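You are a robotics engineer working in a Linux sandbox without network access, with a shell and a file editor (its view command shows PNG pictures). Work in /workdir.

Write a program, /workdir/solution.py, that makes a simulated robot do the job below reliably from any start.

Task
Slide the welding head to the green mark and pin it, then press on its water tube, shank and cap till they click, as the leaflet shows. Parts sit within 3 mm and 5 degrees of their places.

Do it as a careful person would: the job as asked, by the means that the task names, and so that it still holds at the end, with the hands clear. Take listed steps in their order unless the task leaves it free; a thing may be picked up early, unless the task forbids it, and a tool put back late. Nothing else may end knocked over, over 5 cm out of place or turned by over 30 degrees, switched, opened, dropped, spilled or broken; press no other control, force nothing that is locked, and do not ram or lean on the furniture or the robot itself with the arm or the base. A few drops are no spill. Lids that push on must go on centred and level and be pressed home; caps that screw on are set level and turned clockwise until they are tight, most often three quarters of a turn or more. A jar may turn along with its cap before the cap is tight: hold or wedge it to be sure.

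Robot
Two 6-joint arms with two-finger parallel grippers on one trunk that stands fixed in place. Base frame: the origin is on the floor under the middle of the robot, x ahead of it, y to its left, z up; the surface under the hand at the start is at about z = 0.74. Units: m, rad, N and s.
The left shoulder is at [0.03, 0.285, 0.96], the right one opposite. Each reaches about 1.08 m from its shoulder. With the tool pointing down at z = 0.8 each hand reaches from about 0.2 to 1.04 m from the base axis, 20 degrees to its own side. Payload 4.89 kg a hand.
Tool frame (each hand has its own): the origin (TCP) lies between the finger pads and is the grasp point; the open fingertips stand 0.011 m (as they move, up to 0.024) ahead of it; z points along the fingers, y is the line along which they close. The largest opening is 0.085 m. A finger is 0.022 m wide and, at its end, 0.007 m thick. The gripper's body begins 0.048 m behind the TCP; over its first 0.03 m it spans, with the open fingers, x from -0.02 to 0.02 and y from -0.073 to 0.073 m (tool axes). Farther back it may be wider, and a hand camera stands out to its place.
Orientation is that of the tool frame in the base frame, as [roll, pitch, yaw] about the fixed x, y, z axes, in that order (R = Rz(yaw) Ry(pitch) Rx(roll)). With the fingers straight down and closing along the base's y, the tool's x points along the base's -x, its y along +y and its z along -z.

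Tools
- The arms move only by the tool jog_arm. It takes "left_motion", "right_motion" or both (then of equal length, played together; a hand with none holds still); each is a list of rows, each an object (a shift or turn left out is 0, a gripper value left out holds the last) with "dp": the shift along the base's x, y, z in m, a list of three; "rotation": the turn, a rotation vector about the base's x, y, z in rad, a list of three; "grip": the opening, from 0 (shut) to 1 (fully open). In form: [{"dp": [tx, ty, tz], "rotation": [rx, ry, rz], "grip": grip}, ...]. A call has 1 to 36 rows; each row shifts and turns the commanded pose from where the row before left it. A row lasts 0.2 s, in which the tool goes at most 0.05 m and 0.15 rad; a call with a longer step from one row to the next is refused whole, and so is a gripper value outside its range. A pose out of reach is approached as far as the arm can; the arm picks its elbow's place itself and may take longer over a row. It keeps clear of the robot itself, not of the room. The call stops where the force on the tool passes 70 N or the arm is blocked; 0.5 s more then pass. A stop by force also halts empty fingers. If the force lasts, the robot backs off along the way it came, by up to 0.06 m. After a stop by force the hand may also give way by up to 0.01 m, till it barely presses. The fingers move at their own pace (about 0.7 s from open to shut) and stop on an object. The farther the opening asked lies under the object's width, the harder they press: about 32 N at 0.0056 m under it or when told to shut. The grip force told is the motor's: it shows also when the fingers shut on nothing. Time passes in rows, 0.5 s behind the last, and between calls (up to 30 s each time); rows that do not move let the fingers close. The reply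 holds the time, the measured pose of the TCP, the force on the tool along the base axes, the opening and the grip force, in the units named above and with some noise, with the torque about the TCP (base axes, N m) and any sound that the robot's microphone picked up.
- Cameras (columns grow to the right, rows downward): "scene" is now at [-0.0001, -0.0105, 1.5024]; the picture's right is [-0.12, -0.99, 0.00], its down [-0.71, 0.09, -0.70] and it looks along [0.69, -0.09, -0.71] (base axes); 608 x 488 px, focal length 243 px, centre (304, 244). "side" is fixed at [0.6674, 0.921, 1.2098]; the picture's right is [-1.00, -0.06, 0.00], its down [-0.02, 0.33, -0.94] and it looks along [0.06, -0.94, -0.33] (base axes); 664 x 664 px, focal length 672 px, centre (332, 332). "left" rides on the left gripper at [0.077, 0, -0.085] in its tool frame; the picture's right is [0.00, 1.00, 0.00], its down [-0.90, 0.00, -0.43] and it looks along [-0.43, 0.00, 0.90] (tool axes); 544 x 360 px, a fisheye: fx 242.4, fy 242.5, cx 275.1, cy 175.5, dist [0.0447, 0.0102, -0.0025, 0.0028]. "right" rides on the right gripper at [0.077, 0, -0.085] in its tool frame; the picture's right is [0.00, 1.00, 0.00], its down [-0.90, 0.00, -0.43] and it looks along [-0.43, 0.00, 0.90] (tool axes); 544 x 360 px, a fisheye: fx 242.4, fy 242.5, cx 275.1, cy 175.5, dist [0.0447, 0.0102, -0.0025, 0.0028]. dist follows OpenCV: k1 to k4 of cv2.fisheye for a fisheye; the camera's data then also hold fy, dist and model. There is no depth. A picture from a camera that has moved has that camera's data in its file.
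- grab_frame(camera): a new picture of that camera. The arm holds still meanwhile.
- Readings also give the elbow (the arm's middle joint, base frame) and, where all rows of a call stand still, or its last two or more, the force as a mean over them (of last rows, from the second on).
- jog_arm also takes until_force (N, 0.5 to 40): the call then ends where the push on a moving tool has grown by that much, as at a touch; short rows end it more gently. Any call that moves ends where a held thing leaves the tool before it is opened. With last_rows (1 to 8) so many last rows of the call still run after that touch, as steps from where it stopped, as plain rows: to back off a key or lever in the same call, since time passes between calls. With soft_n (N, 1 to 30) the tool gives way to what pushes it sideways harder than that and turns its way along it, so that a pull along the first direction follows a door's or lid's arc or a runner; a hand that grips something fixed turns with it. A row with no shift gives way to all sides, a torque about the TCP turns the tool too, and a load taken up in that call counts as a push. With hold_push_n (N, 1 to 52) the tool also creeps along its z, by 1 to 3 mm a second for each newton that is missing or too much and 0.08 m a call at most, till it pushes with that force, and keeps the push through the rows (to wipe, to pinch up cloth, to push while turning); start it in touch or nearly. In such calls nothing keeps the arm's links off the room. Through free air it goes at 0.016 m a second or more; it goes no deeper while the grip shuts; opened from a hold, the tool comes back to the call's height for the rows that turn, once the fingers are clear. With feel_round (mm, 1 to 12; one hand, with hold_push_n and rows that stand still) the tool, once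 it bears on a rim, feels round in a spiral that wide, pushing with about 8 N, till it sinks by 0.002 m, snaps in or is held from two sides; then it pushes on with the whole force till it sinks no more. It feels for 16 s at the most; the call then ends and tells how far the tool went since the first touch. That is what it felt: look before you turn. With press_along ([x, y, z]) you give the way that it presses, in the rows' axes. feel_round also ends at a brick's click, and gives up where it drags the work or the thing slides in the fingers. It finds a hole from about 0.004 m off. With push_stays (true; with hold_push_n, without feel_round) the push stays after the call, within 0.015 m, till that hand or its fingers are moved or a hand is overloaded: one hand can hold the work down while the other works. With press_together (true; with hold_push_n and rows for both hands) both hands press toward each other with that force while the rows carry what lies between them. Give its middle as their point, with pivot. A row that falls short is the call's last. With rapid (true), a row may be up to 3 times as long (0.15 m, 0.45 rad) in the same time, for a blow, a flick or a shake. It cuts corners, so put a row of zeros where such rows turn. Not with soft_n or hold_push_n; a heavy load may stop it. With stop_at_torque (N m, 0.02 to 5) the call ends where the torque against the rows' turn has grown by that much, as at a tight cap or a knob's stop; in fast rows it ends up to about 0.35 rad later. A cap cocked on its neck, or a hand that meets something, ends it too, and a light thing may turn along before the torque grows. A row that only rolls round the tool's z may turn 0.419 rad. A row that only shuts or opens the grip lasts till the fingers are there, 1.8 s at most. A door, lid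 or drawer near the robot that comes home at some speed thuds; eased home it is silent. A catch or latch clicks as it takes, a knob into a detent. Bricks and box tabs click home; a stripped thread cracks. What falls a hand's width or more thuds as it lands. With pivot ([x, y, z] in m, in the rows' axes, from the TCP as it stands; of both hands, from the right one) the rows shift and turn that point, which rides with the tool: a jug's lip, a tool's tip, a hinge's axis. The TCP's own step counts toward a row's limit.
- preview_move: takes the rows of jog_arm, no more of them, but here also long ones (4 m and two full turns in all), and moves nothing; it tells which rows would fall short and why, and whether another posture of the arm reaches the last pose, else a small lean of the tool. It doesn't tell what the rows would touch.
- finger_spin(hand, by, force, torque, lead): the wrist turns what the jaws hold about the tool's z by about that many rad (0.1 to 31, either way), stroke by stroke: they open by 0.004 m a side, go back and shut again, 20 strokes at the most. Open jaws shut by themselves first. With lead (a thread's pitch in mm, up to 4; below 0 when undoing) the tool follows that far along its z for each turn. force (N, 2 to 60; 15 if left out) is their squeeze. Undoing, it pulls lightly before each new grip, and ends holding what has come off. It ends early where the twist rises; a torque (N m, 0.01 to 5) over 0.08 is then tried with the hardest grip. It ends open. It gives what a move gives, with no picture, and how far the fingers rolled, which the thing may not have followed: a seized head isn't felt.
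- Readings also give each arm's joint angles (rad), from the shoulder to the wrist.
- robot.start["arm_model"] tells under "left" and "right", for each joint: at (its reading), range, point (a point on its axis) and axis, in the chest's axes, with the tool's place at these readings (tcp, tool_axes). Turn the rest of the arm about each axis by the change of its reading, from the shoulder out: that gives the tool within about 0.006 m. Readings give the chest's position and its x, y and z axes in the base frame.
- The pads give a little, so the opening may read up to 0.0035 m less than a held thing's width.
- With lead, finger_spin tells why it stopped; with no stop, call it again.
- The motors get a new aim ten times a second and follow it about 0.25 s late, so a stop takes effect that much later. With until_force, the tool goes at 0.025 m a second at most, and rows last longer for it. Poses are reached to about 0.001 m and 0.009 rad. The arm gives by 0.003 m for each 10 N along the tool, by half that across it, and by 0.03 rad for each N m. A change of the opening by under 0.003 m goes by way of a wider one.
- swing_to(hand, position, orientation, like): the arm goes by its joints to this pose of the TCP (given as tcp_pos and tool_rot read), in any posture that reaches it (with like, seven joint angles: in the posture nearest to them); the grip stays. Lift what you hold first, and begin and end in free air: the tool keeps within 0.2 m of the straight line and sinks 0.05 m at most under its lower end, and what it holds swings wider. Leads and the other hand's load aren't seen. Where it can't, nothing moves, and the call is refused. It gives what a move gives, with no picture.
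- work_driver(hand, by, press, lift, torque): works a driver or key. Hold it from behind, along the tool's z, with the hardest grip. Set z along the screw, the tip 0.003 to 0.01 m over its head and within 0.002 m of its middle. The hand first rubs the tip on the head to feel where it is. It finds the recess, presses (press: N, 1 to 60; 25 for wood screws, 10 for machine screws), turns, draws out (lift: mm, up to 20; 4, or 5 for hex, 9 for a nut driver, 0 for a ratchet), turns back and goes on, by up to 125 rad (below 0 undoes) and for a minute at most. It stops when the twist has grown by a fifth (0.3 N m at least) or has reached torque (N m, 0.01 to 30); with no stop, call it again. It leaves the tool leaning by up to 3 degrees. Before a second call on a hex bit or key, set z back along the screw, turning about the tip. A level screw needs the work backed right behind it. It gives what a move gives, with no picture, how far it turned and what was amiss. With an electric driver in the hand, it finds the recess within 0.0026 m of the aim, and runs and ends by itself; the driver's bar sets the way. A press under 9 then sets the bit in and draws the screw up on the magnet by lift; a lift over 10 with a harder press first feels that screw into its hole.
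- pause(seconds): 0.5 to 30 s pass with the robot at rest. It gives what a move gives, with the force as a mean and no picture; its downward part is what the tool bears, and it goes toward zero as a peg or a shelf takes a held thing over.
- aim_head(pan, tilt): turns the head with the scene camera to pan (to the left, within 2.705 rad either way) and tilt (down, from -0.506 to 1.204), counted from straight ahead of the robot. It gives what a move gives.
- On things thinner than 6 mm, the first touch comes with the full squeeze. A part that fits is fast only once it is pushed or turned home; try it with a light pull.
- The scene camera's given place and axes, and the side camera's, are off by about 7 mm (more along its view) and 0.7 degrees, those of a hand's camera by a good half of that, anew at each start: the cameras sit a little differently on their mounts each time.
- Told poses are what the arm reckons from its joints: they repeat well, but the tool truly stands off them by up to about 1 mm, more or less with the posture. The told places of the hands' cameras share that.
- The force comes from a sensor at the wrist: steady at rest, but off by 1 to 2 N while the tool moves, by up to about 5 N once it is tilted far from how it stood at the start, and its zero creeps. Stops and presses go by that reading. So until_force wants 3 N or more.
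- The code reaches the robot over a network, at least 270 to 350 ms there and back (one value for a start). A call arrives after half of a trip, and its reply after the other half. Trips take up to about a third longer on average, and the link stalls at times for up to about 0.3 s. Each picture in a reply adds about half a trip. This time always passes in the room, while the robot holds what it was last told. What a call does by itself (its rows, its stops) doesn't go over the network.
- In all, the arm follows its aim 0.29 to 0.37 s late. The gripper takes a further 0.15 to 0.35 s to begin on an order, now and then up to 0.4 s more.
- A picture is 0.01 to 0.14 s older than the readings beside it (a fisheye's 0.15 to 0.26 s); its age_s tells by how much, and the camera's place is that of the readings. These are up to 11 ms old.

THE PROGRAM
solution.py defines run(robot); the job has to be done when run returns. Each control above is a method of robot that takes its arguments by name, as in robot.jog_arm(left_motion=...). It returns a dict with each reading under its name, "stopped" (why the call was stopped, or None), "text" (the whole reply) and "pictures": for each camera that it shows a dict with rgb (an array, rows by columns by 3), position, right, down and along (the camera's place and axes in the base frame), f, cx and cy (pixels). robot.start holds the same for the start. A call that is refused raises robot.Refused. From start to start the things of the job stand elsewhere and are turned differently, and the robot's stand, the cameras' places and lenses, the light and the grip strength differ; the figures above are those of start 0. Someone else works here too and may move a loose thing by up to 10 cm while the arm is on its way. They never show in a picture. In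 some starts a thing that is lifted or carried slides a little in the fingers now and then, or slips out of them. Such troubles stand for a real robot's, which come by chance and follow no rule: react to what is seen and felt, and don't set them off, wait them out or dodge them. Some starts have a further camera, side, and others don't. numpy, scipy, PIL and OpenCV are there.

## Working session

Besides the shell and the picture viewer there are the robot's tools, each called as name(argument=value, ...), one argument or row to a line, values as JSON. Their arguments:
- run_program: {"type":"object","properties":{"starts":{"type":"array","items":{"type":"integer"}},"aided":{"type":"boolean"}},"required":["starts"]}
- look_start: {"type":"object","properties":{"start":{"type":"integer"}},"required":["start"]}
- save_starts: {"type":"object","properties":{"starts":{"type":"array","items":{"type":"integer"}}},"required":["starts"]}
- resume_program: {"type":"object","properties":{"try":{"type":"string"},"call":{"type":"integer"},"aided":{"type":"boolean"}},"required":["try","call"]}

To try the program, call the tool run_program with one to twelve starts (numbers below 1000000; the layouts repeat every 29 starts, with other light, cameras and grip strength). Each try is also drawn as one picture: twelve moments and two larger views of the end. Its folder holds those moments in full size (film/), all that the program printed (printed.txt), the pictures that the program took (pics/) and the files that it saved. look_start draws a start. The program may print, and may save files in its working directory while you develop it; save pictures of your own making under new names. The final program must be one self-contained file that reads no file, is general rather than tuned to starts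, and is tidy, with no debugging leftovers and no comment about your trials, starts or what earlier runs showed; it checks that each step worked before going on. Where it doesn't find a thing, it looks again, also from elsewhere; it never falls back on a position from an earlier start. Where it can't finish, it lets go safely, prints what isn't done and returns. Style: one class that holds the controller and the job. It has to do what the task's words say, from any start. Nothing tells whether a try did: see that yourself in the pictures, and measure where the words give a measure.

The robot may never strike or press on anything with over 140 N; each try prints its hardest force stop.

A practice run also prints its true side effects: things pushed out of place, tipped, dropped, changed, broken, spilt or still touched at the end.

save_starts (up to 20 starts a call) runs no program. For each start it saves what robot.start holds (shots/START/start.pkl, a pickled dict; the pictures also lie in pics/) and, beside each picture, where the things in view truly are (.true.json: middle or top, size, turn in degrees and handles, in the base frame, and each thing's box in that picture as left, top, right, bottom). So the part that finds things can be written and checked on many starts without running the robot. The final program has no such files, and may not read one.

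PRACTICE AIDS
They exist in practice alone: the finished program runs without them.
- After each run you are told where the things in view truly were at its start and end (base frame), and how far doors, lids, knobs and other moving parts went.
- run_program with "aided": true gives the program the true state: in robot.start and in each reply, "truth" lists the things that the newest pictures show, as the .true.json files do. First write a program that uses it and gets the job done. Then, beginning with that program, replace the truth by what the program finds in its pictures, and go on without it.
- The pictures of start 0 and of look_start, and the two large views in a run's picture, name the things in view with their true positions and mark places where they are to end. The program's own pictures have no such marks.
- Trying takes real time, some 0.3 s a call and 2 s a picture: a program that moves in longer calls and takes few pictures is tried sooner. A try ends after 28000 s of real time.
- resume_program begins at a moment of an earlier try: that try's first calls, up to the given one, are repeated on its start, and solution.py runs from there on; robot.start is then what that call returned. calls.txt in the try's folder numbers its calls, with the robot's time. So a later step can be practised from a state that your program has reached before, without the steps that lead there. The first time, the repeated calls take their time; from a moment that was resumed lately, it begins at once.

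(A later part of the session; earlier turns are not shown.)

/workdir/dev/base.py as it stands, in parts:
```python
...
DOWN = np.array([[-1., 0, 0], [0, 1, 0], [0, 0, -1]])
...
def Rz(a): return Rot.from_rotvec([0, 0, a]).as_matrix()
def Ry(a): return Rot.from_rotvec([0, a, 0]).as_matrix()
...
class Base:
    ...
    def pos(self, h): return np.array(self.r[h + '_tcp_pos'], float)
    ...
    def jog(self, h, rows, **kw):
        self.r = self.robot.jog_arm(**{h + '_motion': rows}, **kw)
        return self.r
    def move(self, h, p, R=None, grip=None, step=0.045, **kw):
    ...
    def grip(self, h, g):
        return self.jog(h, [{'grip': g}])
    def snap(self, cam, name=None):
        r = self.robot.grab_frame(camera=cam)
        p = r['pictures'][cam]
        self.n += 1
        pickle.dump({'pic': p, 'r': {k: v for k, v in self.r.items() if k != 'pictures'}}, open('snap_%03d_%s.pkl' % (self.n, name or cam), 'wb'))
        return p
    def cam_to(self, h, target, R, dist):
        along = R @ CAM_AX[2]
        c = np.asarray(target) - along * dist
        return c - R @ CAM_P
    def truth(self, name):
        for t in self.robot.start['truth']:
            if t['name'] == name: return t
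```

View /workdir/v/a.png

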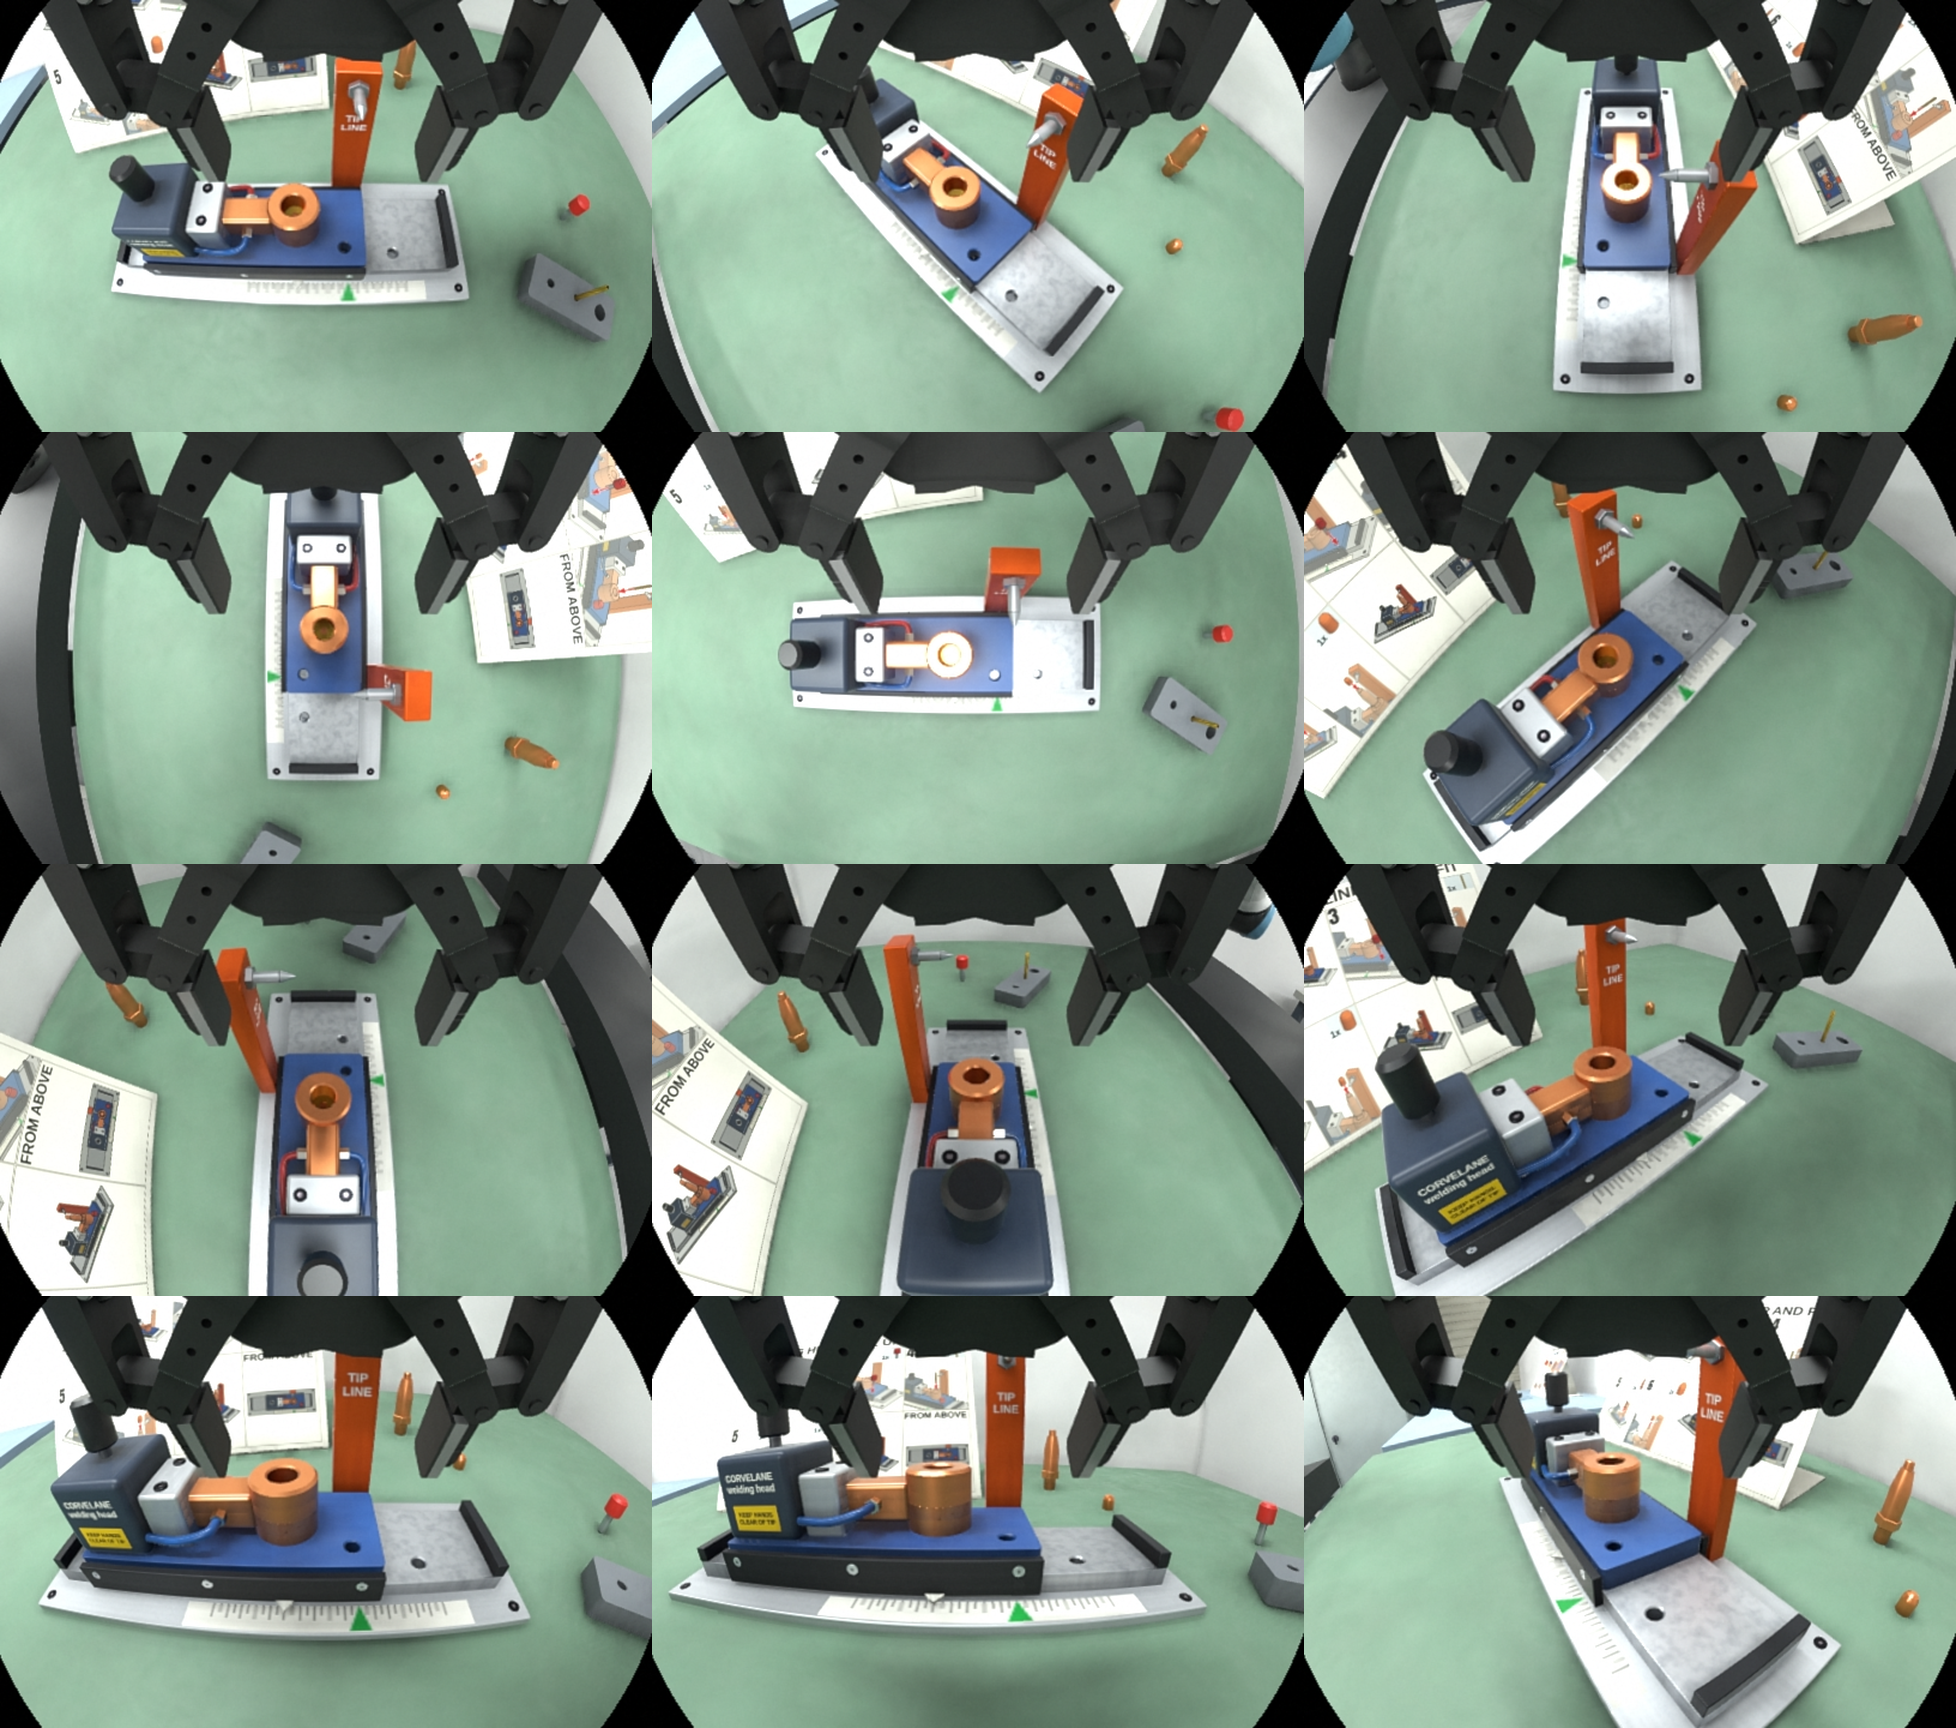

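View /workdir/v/b.png

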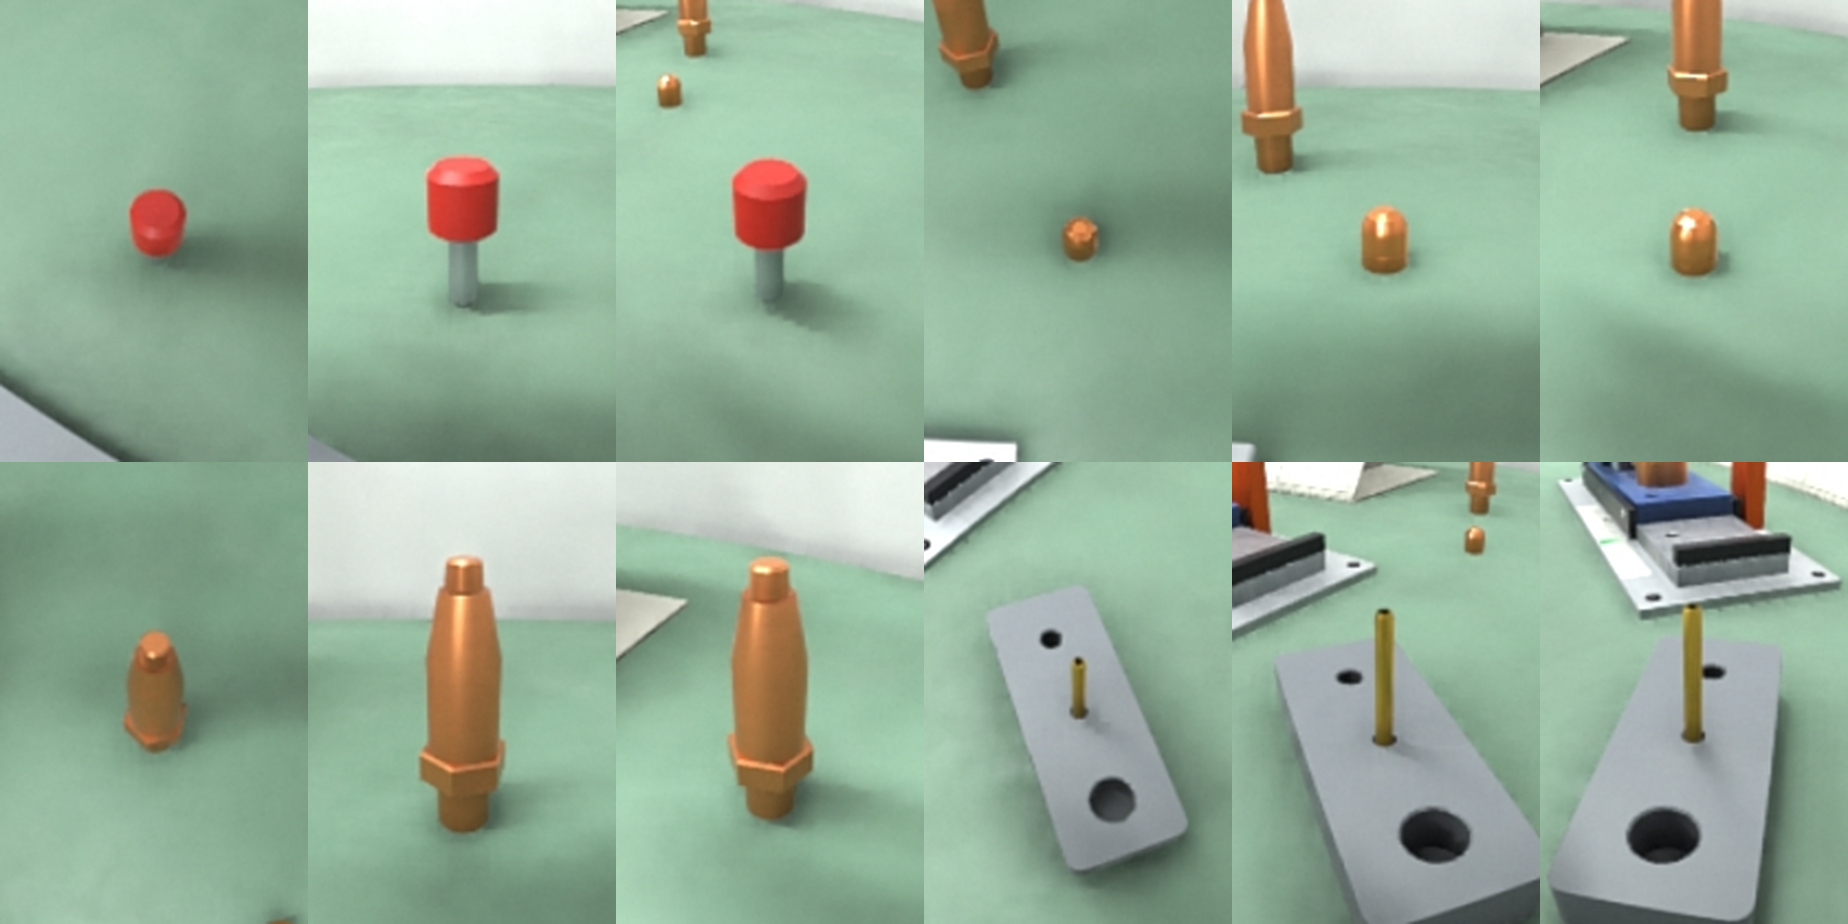

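```bash
cd /workdir && cat > dev/cam.py <<'EOF'
import numpy as np, cv2, pickle, glob, json
from scipy.spatial.transform import Rotation as Rot
from scipy.optimize import least_squares
from scipy.ndimage import map_coordinates, gaussian_filter
def load(run):
    return [pickle.load(open(f,'rb')) for f in sorted(glob.glob(f'/workdir/runs/{run}*/snap_*.pkl'))]
def loadpng(f):
    p=json.load(open(f[:-4]+'.json')); p={k:(np.array(v) if isinstance(v,list) else v) for k,v in p.items()}
    p['rgb']=cv2.imread(f)[...,::-1].copy(); return p
def pose(p,cal=None):
    A=np.array([p['right'],p['down'],p['along']],float)
    U,_,Vt=np.linalg.svd(A);A=U@Vt
    c=np.array(p['position'],float)
    if cal is not None:
        c=c+cal[:3]@A; A=Rot.from_rotvec(cal[3:6]).as_matrix()@A
    return c,A
def proj(p,P,cal=None):
    c,A=pose(p,cal); Q=(np.asarray(P,float)-c)@A.T
    r=np.hypot(Q[...,0],Q[...,1])+1e-12
    if 'dist' in p:
        t=np.arctan2(r,Q[...,2]);k=p['dist'];t2=t*t
        s=t*(1+t2*(k[0]+t2*(k[1]+t2*(k[2]+t2*k[3]))))/r
    else: s=1/Q[...,2]
    return np.stack([p['cx']+p['f']*s*Q[...,0],p['cy']+p.get('fy',p['f'])*s*Q[...,1]],-1)
def ray(p,uv,cal=None):
    c,A=pose(p,cal);uv=np.asarray(uv,float)
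    x=(uv[...,0]-p['cx'])/p['f'];y=(uv[...,1]-p['cy'])/p.get('fy',p['f'])
    if 'dist' in p:
        d=np.hypot(x,y)+1e-12;t=d.copy();k=p['dist']
        for _ in range(12):
            t2=t*t;t=d/(1+t2*(k[0]+t2*(k[1]+t2*(k[2]+t2*k[3]))))
        D=np.stack([x/d*np.sin(t),y/d*np.sin(t),np.cos(t)],-1)
    else:
        D=np.stack([x,y,np.ones_like(x)],-1);D/=np.linalg.norm(D,axis=-1,keepdims=True)
    return c,D@A
def onz(p,uv,z,cal=None):
    c,D=ray(p,uv,cal);return c+D*((z-c[2])/D[...,2])[...,None]
def tri(rays):
    M=np.zeros((3,3));b=np.zeros(3)
    for c,d in rays:
        N=np.eye(3)-np.outer(d,d);M+=N;b+=N@c
    return np.linalg.solve(M,b)
EOF
cat > dev/g1.py <<'EOF'
from cam import *
S=[s['pic'] for s in load('005')]
picks={0:dict(FL=(121,283),FR=(458,288),CB=(208,188),CF=(202,220),S=(293,206),CH=(344,247),RH=(393,253),G=(349,285),K=(124,166),PT=(361,120),P1=(335,68),P2=(382,70)),
4:dict(BL=(799,610),FL=(799,698),BR=(1091,610),FR=(1091,701),CB=(869,637),CF=(868,671),S=(949,655),CH=(994,675),RH=(1038,674),G=(997,699),K=(792,655),PT=(1015,626),P1=(992,573),P2=(1041,573)),
2:dict(FR=(1565,379),BR=(1690,378),FL=(1587,93),BL=(1668,93),CB=(1640,115),CF=(1612,115),S=(1626,179),CH=(1603,246),RH=(1603,302),G=(1577,261),PT=(1660,174)),
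6:dict(PT=(295,975),S=(322,1097),CB=(299,1195),CF=(345,1195),K=(322,1283),G=(369,1081),CH=(345,1071),RH=(342,1038)),
3:dict(PT=(361,694),S=(324,628),P1=(404,671),P2=(404,719)),
9:dict(FL=(51,1603),FR=(513,1606),CB=(180,1463),CF=(159,1487),S=(282,1475),CH=(352,1547),RH=(418,1563),G=(360,1607),K=(95,1400))}
O={}
for i,d in picks.items():
    for n,(X,Y) in d.items():
        u=543-((X-(i%3)*652+.5)/(652/544)-.5);v=359-((Y-(i//3)*432+.5)/1.2-.5)
        O.setdefault(n,[]).append((i,(u,v)))
names=list(O)
P0=np.array([tri([ray(S[i],uv) for i,uv in O[n]]) for n in names])
def res(x):
    cal=x[:6];P=x[6:].reshape(-1,3)
    return np.concatenate([proj(S[i],P[k],cal)-uv for k,n in enumerate(names) for i,uv in O[n]]+[cal[:3]/0.004*.5,cal[3:]/0.007*.5])
r=least_squares(res,np.r_[np.zeros(6),P0.ravel()],loss='soft_l1',x_scale=1e-3)
print(r.x[:6]*1000,np.sqrt(np.mean(r.fun**2)))
for n,p in zip(names,r.x[6:].reshape(-1,3)): print(n,((p-[0.565,0.125,0.74])*1000).round(1))
EOF
cd dev && python3 g1.py
```

```text
[ 0.32800083  2.02903078 -5.29373024  4.05186134 -5.11020358 -2.16858348] 1.0243546750226853
FL [-59.2 190.3  -2.3]
FR [ -57.9 -192.3    7.2]
CB [16.3 51.1 83.3]
CF [-15.4  51.5  83.7]
S [ -0.2 -25.4  80.2]
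CH [-21.9 -70.3  38.3]
RH [ -22.3 -120.3   21.5]
G [-50.8 -75.6   9.8]
K [  0.6  97.6 142.3]
PT [ 18.1 -75.7 160.1]
P1 [ 47.8 -60.  178.2]
P2 [ 48.7 -90.  177. ]
BL [ 61.2 185.8   4.5]
BR [  56.6 -192.     9.1]
```

```bash
cd /workdir/dev && cat > g2.py <<'EOF'
from cam import *
S=[s['pic'] for s in load('005')][:13]
O=np.array([0.565,0.05,0.74])
C={'FL':[-58,265,8,4.5],'FR':[-58,-115,8,4.5],'BL':[58,265,8,4.5],'BR':[58,-115,8,4.5],'CB':[16,126,84,4.5],'CF':[-16,126,84,4.5],'S':[0,50,80,9],'CH':[-22,5,38,5.5],'RH':[-22,-45,22,5]}
vis={'FL':[0,2,4,9,10],'FR':[0,1,2,3,4,5,6,7,8,9,10,11,12],'BL':[2,4],'BR':[1,2,3,4,6,7,11,12],'CB':[0,2,3,4,5,6,7,8],'CF':[0,1,2,3,4,5,6,7,8],'S':[0,1,2,3,5,6,7,8,9,12],'CH':[0,1,2,5,6,8,9,11,12],'RH':[0,1,2,5,6,8,9,11,12]}
names=list(C);x=np.r_[np.array([0.3,2,-5.3,4,-5,-2])*1e-3,np.array([C[n] for n in names]).ravel()*1e-3]
a=np.linspace(0,2*np.pi,24,endpoint=False);U=np.c_[np.cos(a),np.sin(a),0*a]
G=[gaussian_filter(p['rgb'].astype(float).mean(2),0.5) for p in S]
for it in range(6):
    obs=[]
    for k,n in enumerate(names):
        c=x[6+4*k:10+4*k]
        for i in vis[n]:
            q=proj(S[i],O+c[:3]+U*c[3],x[:6]);t=np.roll(q,-1,0)-np.roll(q,1,0);N=np.c_[t[:,1],-t[:,0]];N/=np.linalg.norm(N,axis=1)[:,None]
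            if (N*(q-q.mean(0))).sum()<0:N=-N
            w=3 if it<3 else 1.5
            s=np.arange(-w,w+.01,.1);Q=q[:,None]+N[:,None]*s[None,:,None]
            f=lambda Q:map_coordinates(G[i],[Q[...,1],Q[...,0]],order=3)
            g=f(Q+N[:,None]*.5)-f(Q-N[:,None]*.5);j=g.argmax(1);ok=(j>0)&(j<len(s)-1)&(g.max(1)>10)
            obs.append((k,i,ok,q+N*s[j][:,None],N))
    def res(x,sp=False):
        r=[((proj(S[i],O+x[6+4*k:9+4*k]+U*x[9+4*k],x[:6])-e)*N).sum(1)[ok] for k,i,ok,e,N in obs]
        return r if sp else np.concatenate(r+[x[:3]/0.004*.5,x[3:6]/0.007*.5])
    r=least_squares(res,x,loss='soft_l1',f_scale=.4,x_scale=1e-3);x=r.x
    print(it,(x[:6]*1000).round(2),np.sqrt(np.mean(r.fun**2)))
for k,n in enumerate(names):print(n,(x[6+4*k:10+4*k]*1000).round(2))
for (k,i,ok,e,N),rr in zip(obs,res(x,True)):
    if ok.sum()>8:
        d=np.linalg.lstsq(np.c_[N[ok],np.ones(ok.sum())],rr,rcond=None)[0]
        if names[k] in('FR','CF','S','CH'):print(names[k],i,d.round(2),end=' | ')
np.save('cal005.npy',x[:6])
EOF
time python3 g2.py
```

```text
0 [ 0.2   3.24 -6.54 -0.76 -4.31 -0.56] 0.41360731859926886
1 [ 0.12  3.31 -6.2  -1.07 -4.61  0.15] 0.32508741026412574
2 [ 0.15  3.35 -6.35 -1.18 -4.49 -0.23] 0.32120085733084824
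3 [ 0.16  3.34 -6.41 -1.18 -4.48 -0.19] 0.31878819531137514
4 [ 0.16  3.33 -6.42 -1.14 -4.48 -0.21] 0.31882526379066595
5 [ 0.16  3.34 -6.4  -1.19 -4.48 -0.21] 0.3191230695652311
FL [-58.05 257.44   8.57   4.71]
FR [ -58.07 -118.13    8.2     4.68]
BL [ 58.13 257.12   9.19   4.51]
BR [  57.64 -118.17    8.17    4.7 ]
CB [ 15.85 126.24  84.71   4.82]
CF [-16.13 126.24  84.71   4.85]
S [-0.32 49.57 80.71 10.09]
CH [-22.65   4.55  39.3    5.36]
RH [-22.45 -45.36  21.01   5.42]
FR 0 [0.1  0.05 0.07] | FR 1 [-0.21  0.03  0.  ] | FR 2 [-0.    0.03  0.  ] | FR 3 [ 0.21 -0.07  0.07] | FR 4 [ 0.   -0.25  0.14] | FR 5 [-0.01  0.01  0.11] | FR 6 [-0.15 -0.08  0.07] | FR 7 [0.02 0.31 0.05] | FR 8 [ 0.01 -0.03 -0.02] | FR 9 [-0.03 -0.16 -0.08] | FR 10 [ 0.33 -0.   -0.18] | FR 12 [-0.2   0.03 -0.14] | CF 0 [-0.24  0.11  0.02] | CF 1 [-0.15  0.21 -0.01] | CF 2 [-0.09 -0.22 -0.17] | CF 3 [ 0.23 -0.15  0.13] | CF 4 [-0.03 -0.11  0.08] | CF 5 [-0.   -0.15 -0.01] | CF 6 [-0.18 -0.13  0.16] | CF 7 [ 0.09  0.1  -0.06] | CF 8 [ 0.4   0.02 -0.26] | S 0 [ 0.28  0.29 -0.27] | S 1 [ 0.09  0.44 -0.25] | S 2 [-0.07 -0.18 -0.27] | S 3 [ 0.19  0.26 -0.28] | S 5 [0.16 0.2  0.  ] | S 6 [-0.4   0.34 -0.  ] | S 7 [-0.13  0.21  0.22] | S 8 [ 0.27 -0.22  0.42] | S 9 [ 0.29 -0.48  0.46] | S 12 [-0.05 -0.18 -0.05] | CH 0 [ 0.1   0.01 -0.32] | CH 1 [ 0.06  0.23 -0.34] | CH 2 [ 0.19  0.01 -0.27] | CH 5 [-0.32  0.21 -0.03] | CH 6 [-0.03 -0.09  0.12] | CH 8 [ 0.04 -0.16  0.14] | CH 9 [ 0.19 -0.15  0.32] | CH 11 [-0.22  0.1   0.31] | CH 12 [-0.1 -0.   0. ] | 
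real	0m14.054s
user	0m15.111s
sys	0m0.125s
```

```bash
cd /workdir/dev && cat > g3.py <<'EOF'
from cam import *
S=[s['pic'] for s in load('005')];cal=np.load('cal005.npy')
out=[]
for i,c in ((14,(0.593,-0.257)),(17,(0.723,-0.105)),(20,(0.826,-0.047)),(23,(0.479,-0.218)),(10,(0.565,0.1))):
    p=S[i];o,_=pose(p,cal);d=np.array([*c,0])-[o[0],o[1],0];d/=np.linalg.norm(d);e=np.array([d[1],-d[0],0])
    k=9
    s=(np.arange(44*k)/k-22)*1e-3;z=(105-np.arange(112*k)/k)*1e-3
    P=np.array([*c,0.74])+s[None,:,None]*e+z[:,None,None]*np.array([0,0,1.])
    q=proj(p,P,cal).astype(np.float32)
    im=cv2.remap(p['rgb'],q[...,0],q[...,1],cv2.INTER_CUBIC)
    for zz in range(0,105,5):
        y=(105-zz)*k;cv2.line(im,(0,y),(25,y),(0,0,0));cv2.putText(im,str(zz),(26,y+4),0,.4,(0,0,0));im[y,60::6]=(0,0,255)
    for ss in range(-15,16,5): im[::6,(22+ss)*k]=(0,0,255)
    out.append(im)
cv2.imwrite('../v/a.png',np.hstack(out)[...,::-1])
EOF
python3 g3.py
```

```text
(no output)
```

View /workdir/v/a.png

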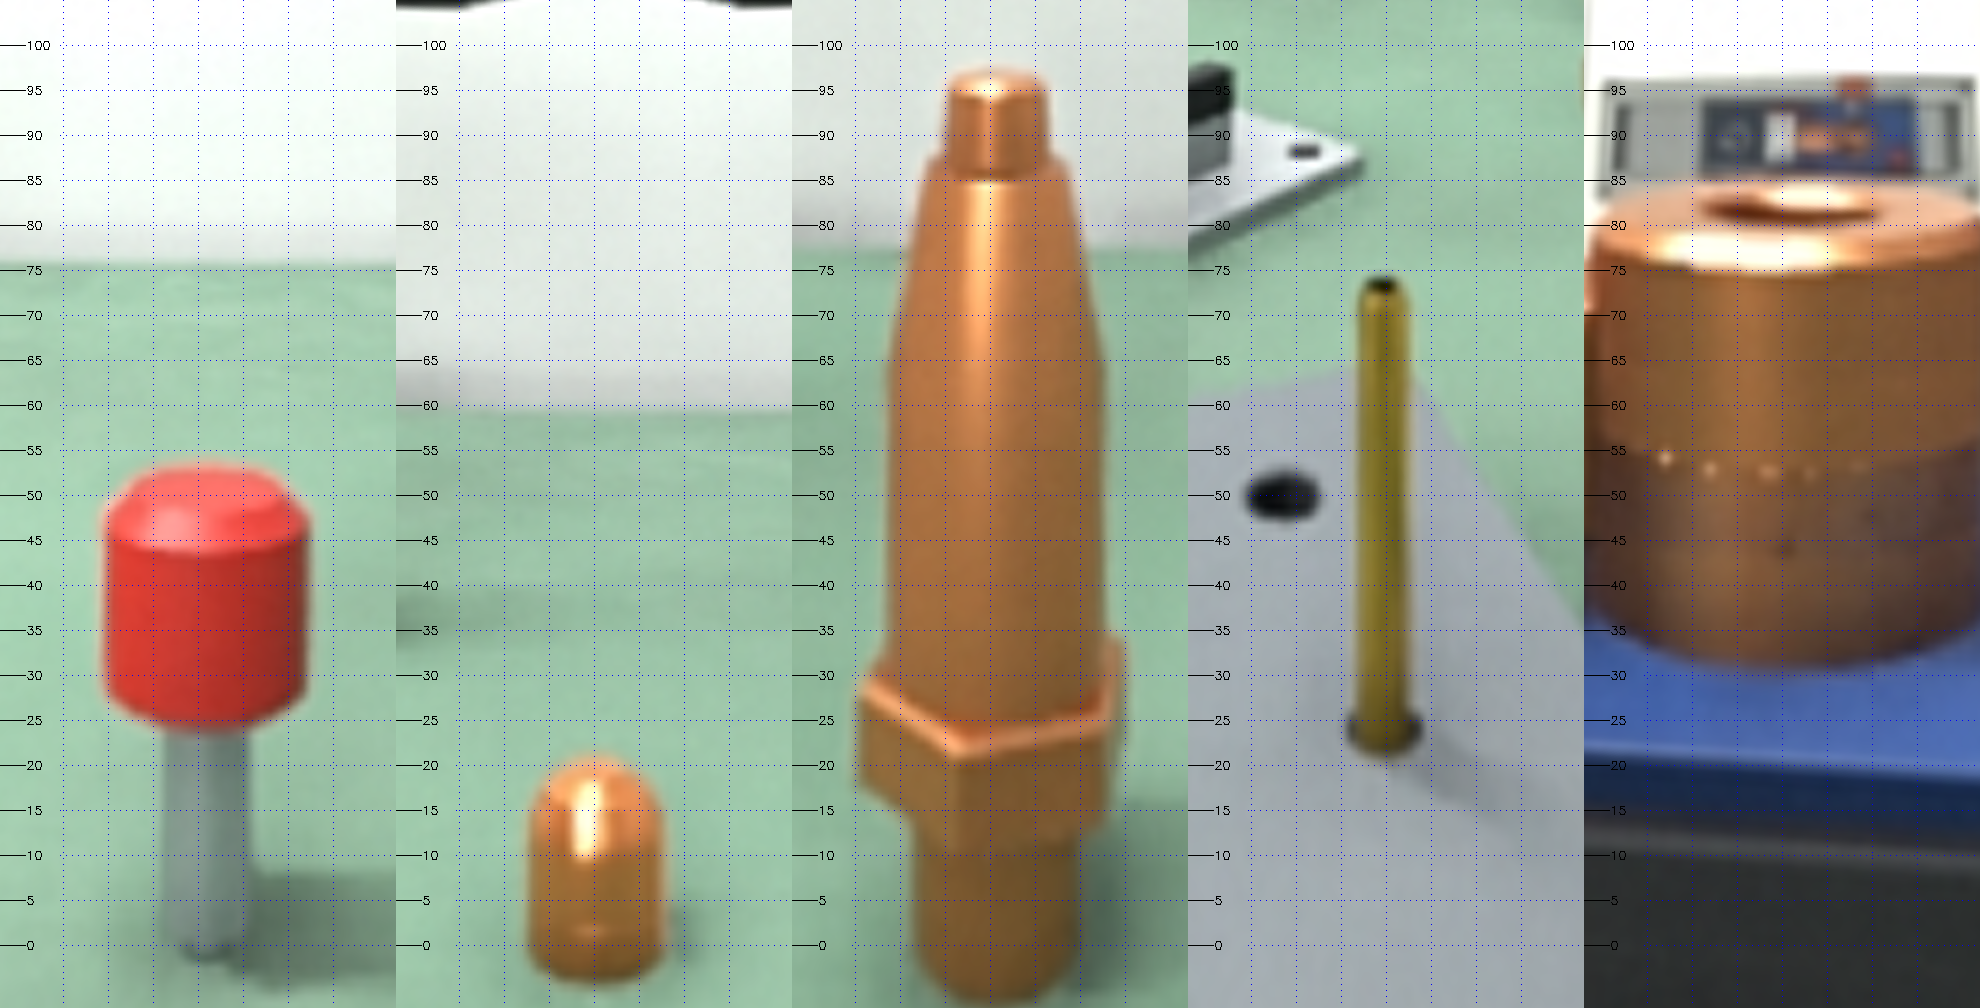

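```bash
cd /workdir && cat >> dev/base.py <<'EOF'
    def say(self, h, tag):
        r = self.r
        extra = [l for l in r['text'].split('\n') if not l.startswith(('left_', 'right_', 'chest', 'head', 'time', 'left joints', 'right joints'))]
        print(tag, 't', r['time'], 'pos', r[h + '_tcp_pos'], 'F', r[h + '_force'], 'T', r[h + '_torque'], 'w', r[h + '_grip_width'], r[h + '_finger_force'], 'stop', r['stopped'], extra)
    def tell(self, name):
        r = self.robot.grab_frame(camera='side')
        for t in r.get('truth', []):
            if t['name'] == name: print('   truth', {k: v for k, v in t.items() if k not in ('size', 'box')})
EOF
cat > dev/e3.py <<'EOF'
def run(robot):
    b = Base(robot)
    H = np.array(b.truth('welding head')['centre'])
    O = np.array([H[0], 0.05, 0.74])
    s = robot.start['pictures']['side']['position']
    print(s)
    for yaw, g in ((0, 1), (90, 1), (90, 0.3), (90, 0.0)):
        b.move('left', [s[0], 0.45, 1.0], Rz(np.radians(-yaw)) @ DOWN, grip=g)
        b.grip('left', g)
        b.snap('side')
    K = O + [0, 0.175, 0.142]
    b.move('left', K + [0, 0, 0.08], DOWN, grip=0.6)
    b.move('left', K + [0, 0, 0.003], DOWN)
    b.grip('left', 0); b.say('left', 'knob')
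    for i in range(5):
        b.jog('left', [{'dp': [0, -0.005, 0]}] * 2); b.say('left', 'slide')
    b.tell('welding head')
    b.grip('left', 0.6); b.say('left', 'open')
    b.move('left', b.pos('left') + [0, 0, 0.15])
    b.move('left', [0.45, 0.45, 1.1])
    b.tell('welding head')
    h = 'right'
    c = np.array(b.truth('locking pin')['centre']); c[2] = 0.74
    R = Rz(np.radians(45)) @ DOWN
    b.move(h, c + [0, 0, 0.17], R, grip=0.6)
    b.move(h, c + [0, 0, 0.057], R)
    b.snap(h)
    b.grip(h, 0); b.say(h, 'pin')
    b.snap(h)
    b.move(h, c + [0, 0, 0.17], R); b.snap(h)
    T = O + [-0.0223, -0.045, 0.0385]
    b.move(h, T + [0, -0.08, 0.14], R)
    b.move(h, T + [0, 0, 0.057 + 0.02], R); b.snap(h); b.snap('side')
    b.move(h, T + [0, 0, 0.057 + 0.003], R); b.say(h, 'over')
    b.jog(h, [{'dp': [0, 0, -0.002]}] * 18, until_force=6); b.say(h, 'touch')
    b.snap(h); b.tell('locking pin')
    b.jog(h, [{}] * 5, hold_push_n=15, feel_round=3); b.say(h, 'feel')
    b.snap(h); b.tell('locking pin')
    b.grip(h, 0.45)
    b.move(h, b.pos(h) + [0, 0, 0.12]); b.snap(h); b.tell('locking pin')
EOF
cat dev/base.py dev/e3.py > solution.py
```

```text
(no output)
```

run_program(
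  starts=[28],
  aided=true,
)

```text
start 28: the program ran to its end; ended at 67 s after 47 calls; force stops 0; side effects: none; picture: runs/006_start28/film.png
truly, at the start (base frame, m): locking pin middle [0.593, -0.257, 0.765], turned -105.0 degrees; brass water tube middle [0.479, -0.218, 0.78], turned -121.0 degrees; copper shank middle [0.826, -0.047, 0.788], turned -44.0 degrees; copper tip cap middle [0.723, -0.105, 0.75], turned -148.0 degrees; welding head middle [0.565, 0.175, 0.792], slid to 0.0 (shut 0.0, open 0.05); grey parts holder middle [0.479, -0.218, 0.752], turned -121.0 degrees; leaflet middle [0.832, 0.286, 0.873], turned -83.0 degrees
truly, at the end (base frame, m): locking pin middle [0.543, 0.005, 0.776], turned -102.0 degrees; brass water tube middle [0.479, -0.218, 0.78], turned -121.0 degrees; copper shank middle [0.826, -0.047, 0.788], turned -44.0 degrees; copper tip cap middle [0.723, -0.105, 0.75], turned -148.0 degrees; welding head middle [0.565, 0.125, 0.792], slid to 0.0496 (shut 0.0, open 0.05); grey parts holder middle [0.479, -0.218, 0.752], turned -121.0 degrees; leaflet middle [0.832, 0.286, 0.873], turned -83.0 degrees
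truly, parts that move: welding head slides from 0 (shut) to 50 (open) mm: 0 at the start, -0.6 to 49.6 on the way, 49.6 at the end
[0.2586 0.878  1.1749]
knob t 22.6 pos [0.5648, 0.225, 0.8854] F [-0.2, -3.0, -0.3] T [0.05, -0.04, -0.15] w 0.0248 21.8 stop None []
slide t 23.9 pos [0.565, 0.2165, 0.8852] F [0.1, 2.3, 1.1] T [0.09, 0.01, -0.08] w 0.0248 21.5 stop None []
slide t 25.2 pos [0.565, 0.2068, 0.8853] F [-0.3, 2.5, 0.1] T [0.05, -0.07, 0.08] w 0.0248 21.8 stop None []
slide t 26.5 pos [0.565, 0.1963, 0.8851] F [-1.2, 2.6, -0.7] T [-0.03, -0.07, 0.02] w 0.0248 21.7 stop None []
slide t 27.9 pos [0.5649, 0.186, 0.8854] F [-2.2, 2.1, 0.6] T [0.22, 0.03, 0.1] w 0.0248 21.7 stop None []
slide t 29.2 pos [0.565, 0.1762, 0.8855] F [-3.8, 2.3, 0.8] T [0.01, -0.06, 0.13] w 0.0248 21.4 stop None []
   truth {'name': 'welding head', 'centre': [0.565, 0.126, 0.792], 'handles': [[0.565, 0.177, 0.868]], 'moves': 'slides', 'axis': [0.0, -1.0, 0.0], 'now': 0.0483, 'shut_open': [0.0, 0.05]}
open t 31.4 pos [0.565, 0.1752, 0.8853] F [0.0, -0.3, 0.3] T [0.03, 0.0, 0.0] w 0.0507 0.0 stop None []
pin t 41.8 pos [0.5926, -0.2568, 0.7971] F [0.0, -0.6, 0.5] T [0.11, 0.01, 0.03] w 0.0229 21.5 stop None []
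over t 49.8 pos [0.543, 0.0045, 0.839] F [0.3, 0.1, -0.4] T [-0.01, 0.05, 0.02] w 0.0229 21.4 stop None []
touch t 54.2 pos [0.5431, 0.0055, 0.808] F [1.0, 0.8, 0.2] T [-0.04, 0.12, 0.02] w 0.0229 22.0 stop stopped in row 18 (right hand): the force on the tool changed by as much as was asked; the commanded pose now lies on the row's line, as far along as the tool got ["stopped in row 18 (right hand): the force on the tool changed by as much as was asked; the commanded pose now lies on the row's line, as far along as the tool got"]
   truth {'name': 'locking pin', 'centre': [0.543, 0.005, 0.777], 'yaw': -104.0, 'tilt': 0, 'foot_top_z': [0.751, 0.802]}
feel t 62.5 pos [0.5443, 0.0058, 0.808] F [0.3, 0.2, 0.3] T [0.01, 0.19, 0.02] w 0.0229 21.7 stop stopped in row 5 (right hand): it sank and bears again, or is held from two sides; the commanded pose is now the measured one ['the right tool went since the first touch: [0.001, 0.0001, 0.0]', 'stopped in row 5 (right hand): it sank and bears again, or is held from two sides; the commanded pose is now the measured one']
   truth {'name': 'locking pin', 'centre': [0.543, 0.005, 0.777], 'yaw': -103.0, 'tilt': 1, 'foot_top_z': [0.751, 0.802]}
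   truth {'name': 'locking pin', 'centre': [0.543, 0.005, 0.776], 'yaw': -102.0, 'tilt': 0, 'foot_top_z': [0.751, 0.802]}
```

```bash
cd /workdir/dev && cat > g4.py <<'EOF'
from cam import *
from base import DOWN
S=load('006')
out=[]
for s in S[:4]:
    p=s['pic'];t=np.array(s['r']['left_tcp_pos']);k=3
    x=(100-np.arange(200*k)/k)*1e-3;z=(200-np.arange(240*k)/k)*1e-3
    if not out: x=x-0.02
    P=t+x[None,:,None]*np.array([1.,0,0])+z[:,None,None]*np.array([0,0,1.])
    q=proj(p,P).astype(np.float32);im=cv2.remap(p['rgb'],q[...,0],q[...,1],cv2.INTER_CUBIC)
    im=(255*(im/255.)**.6).astype(np.uint8)
    for zz in range(-20,200,20):
        y=(200-zz)*k;cv2.putText(im,str(zz),(0,y+4),0,.4,(255,0,0));im[y,30::5]=(255,0,0)
    for ss in range(-80,100,20):
        X=int(round((x[0]*1000-ss)*k))
        if 0<=X<600: im[::5,X]=(255,0,0);cv2.putText(im,str(ss),(X-8,715),0,.4,(255,0,0))
    out.append(im)
cv2.imwrite('../v/a.png',np.hstack(out[:3])[...,::-1])
ims=[s['pic']['rgb'][::-1,::-1] for s in S[4:] if s['pic']['rgb'].shape[0]==360]
cv2.imwrite('../v/b.png',np.vstack([np.hstack(ims[:3]),np.hstack([ims[3],ims[4],ims[6]])])[...,::-1])
EOF
python3 g4.py
```

```text
(no output)
```

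View /workdir/v/a.png

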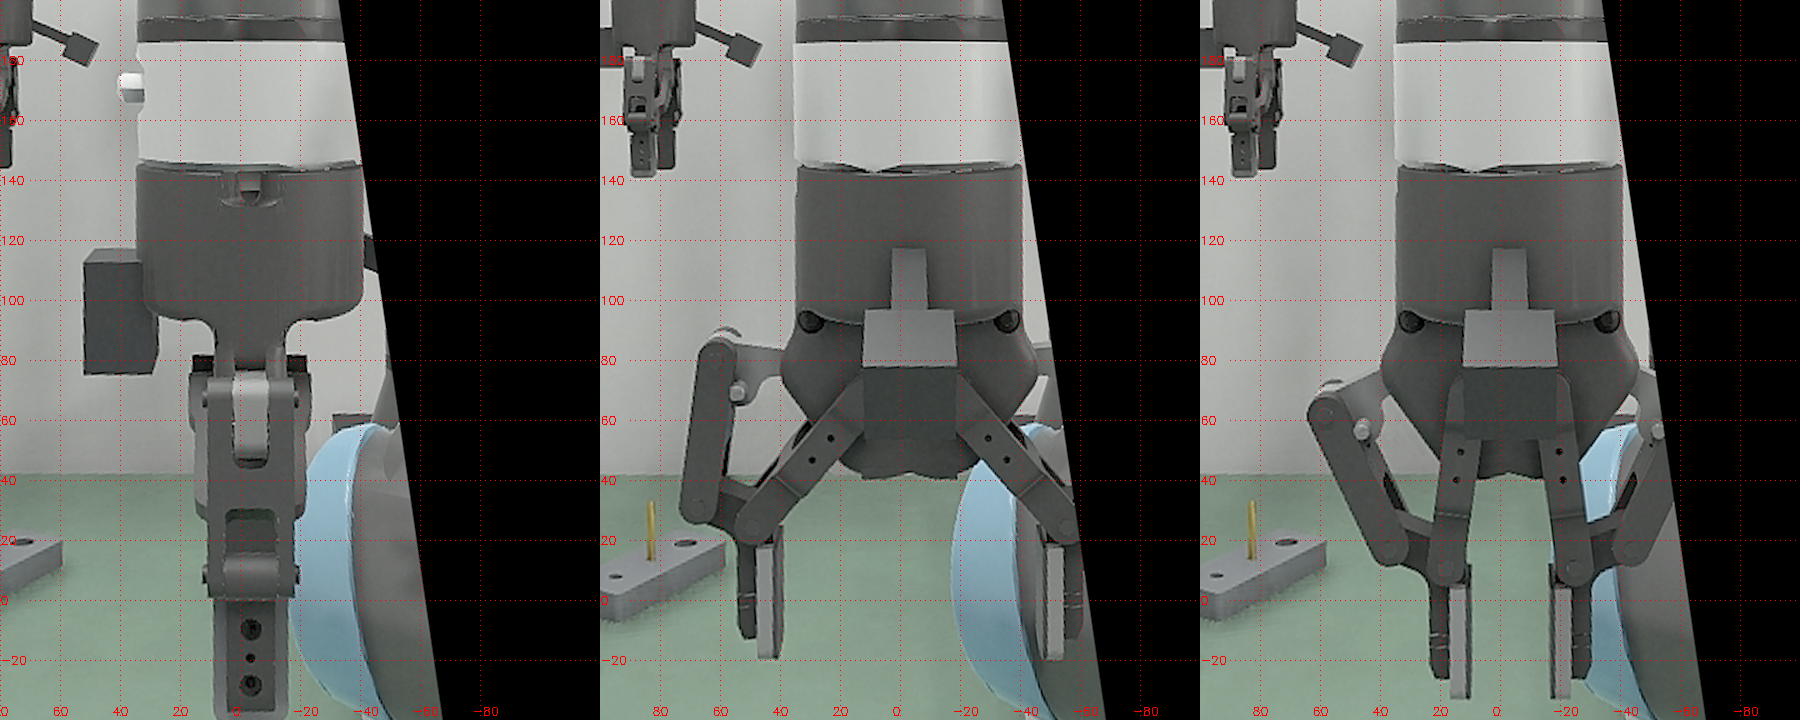

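View /workdir/v/b.png

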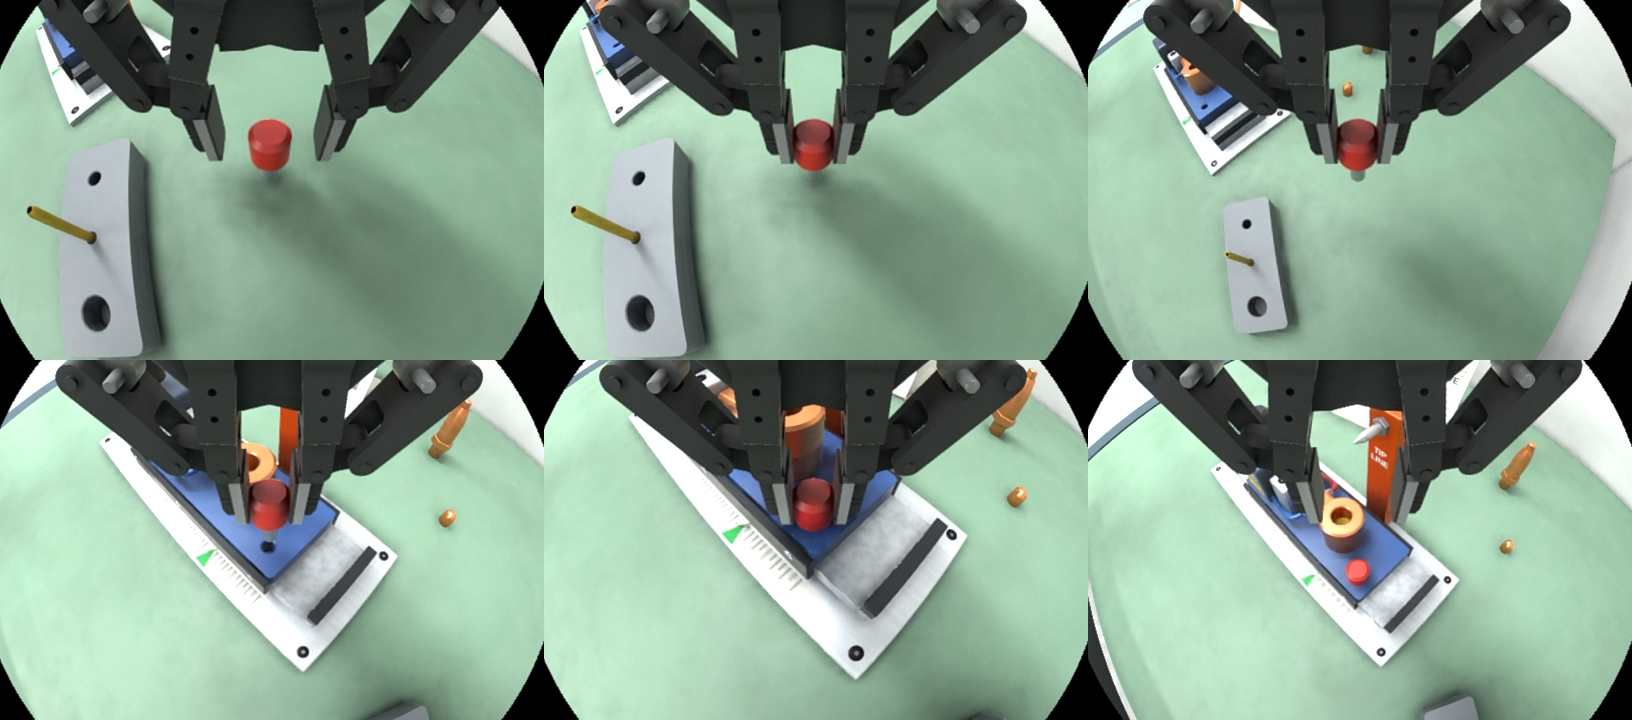

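```bash
cd /workdir && cat > dev/e4.py <<'EOF'
def run(robot):
    b = Base(robot)
    O = np.array([0.565, 0.05, 0.74]); h = 'right'
    R = Ry(np.radians(-15)) @ DOWN
    zt = R[:, 2]
    b.move(h, O + [0, 0, 0.22], Ry(np.radians(20)) @ DOWN, grip=0.8)
    b.move(h, b.cam_to(h, O + [0, 0, .08], Ry(np.radians(20)) @ DOWN, 0.21)); b.snap(h)
    b.move(h, b.pos(h) + [0, 0, .05])
    for name, c, zg, z0, g, seat in (('brass water tube', (0.479, -0.218), 0.058, 0.006, 0.3, 0.061), ('copper shank', (0.826, -0.047), 0.052, 0, 0.55, 0.118), ('copper tip cap', (0.723, -0.105), 0.013, 0, 0.4, 0.158)):
        G = np.array([*c, 0.74 + zg]); P = G - zt * 0.012
        b.move(h, [*b.pos(h)[:2], 1.03]); b.move(h, [P[0], P[1], 1.03], R, grip=g)
        b.move(h, P + [0, 0, 0.06]); b.move(h, P); b.snap(h)
        b.grip(h, 0); b.say(h, name); b.snap(h)
        off = b.pos(h) - [*c, 0.74 + z0]
        b.move(h, [P[0], P[1], 0.74 + 0.2 + off[2]]); b.snap(h)
        b.move(h, O + off + [0, 0, 0.2])
        b.move(h, O + off + [0, 0, max(seat, 0.08) + 0.012]); b.snap(h); b.tell(name)
        b.move(h, O + off + [0, 0, max(seat, 0.08) + 0.004]); b.say(h, 'over')
        for k in range(3):
            b.jog(h, [{'dp': [0, 0, -0.002]}] * 18, until_force=5); b.say(h, 'touch'); print('   foot', (b.pos(h) - off - O).round(4))
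            if b.r['stopped']: break
        b.snap(h); b.tell(name)
        b.jog(h, [{}] * 5, hold_push_n=10, feel_round=3, press_along=[0, 0, -1]); b.say(h, 'feel'); print('   foot', (b.pos(h) - off - O).round(4)); b.tell(name)
        for f in (10, 15, 20, 25, 30):
            b.jog(h, [{}] * 8, hold_push_n=f, press_along=[0, 0, -1]); b.say(h, 'push %d' % f); print('   foot', (b.pos(h) - off - O).round(4)); b.tell(name)
            if 'click' in b.r['text']: break
        b.snap(h)
        b.grip(h, g)
        b.move(h, b.pos(h) + [0, 0, 0.12]); b.snap(h); b.tell(name)
EOF
cat dev/base.py dev/e4.py > solution.py
```

```text
(no output)
```

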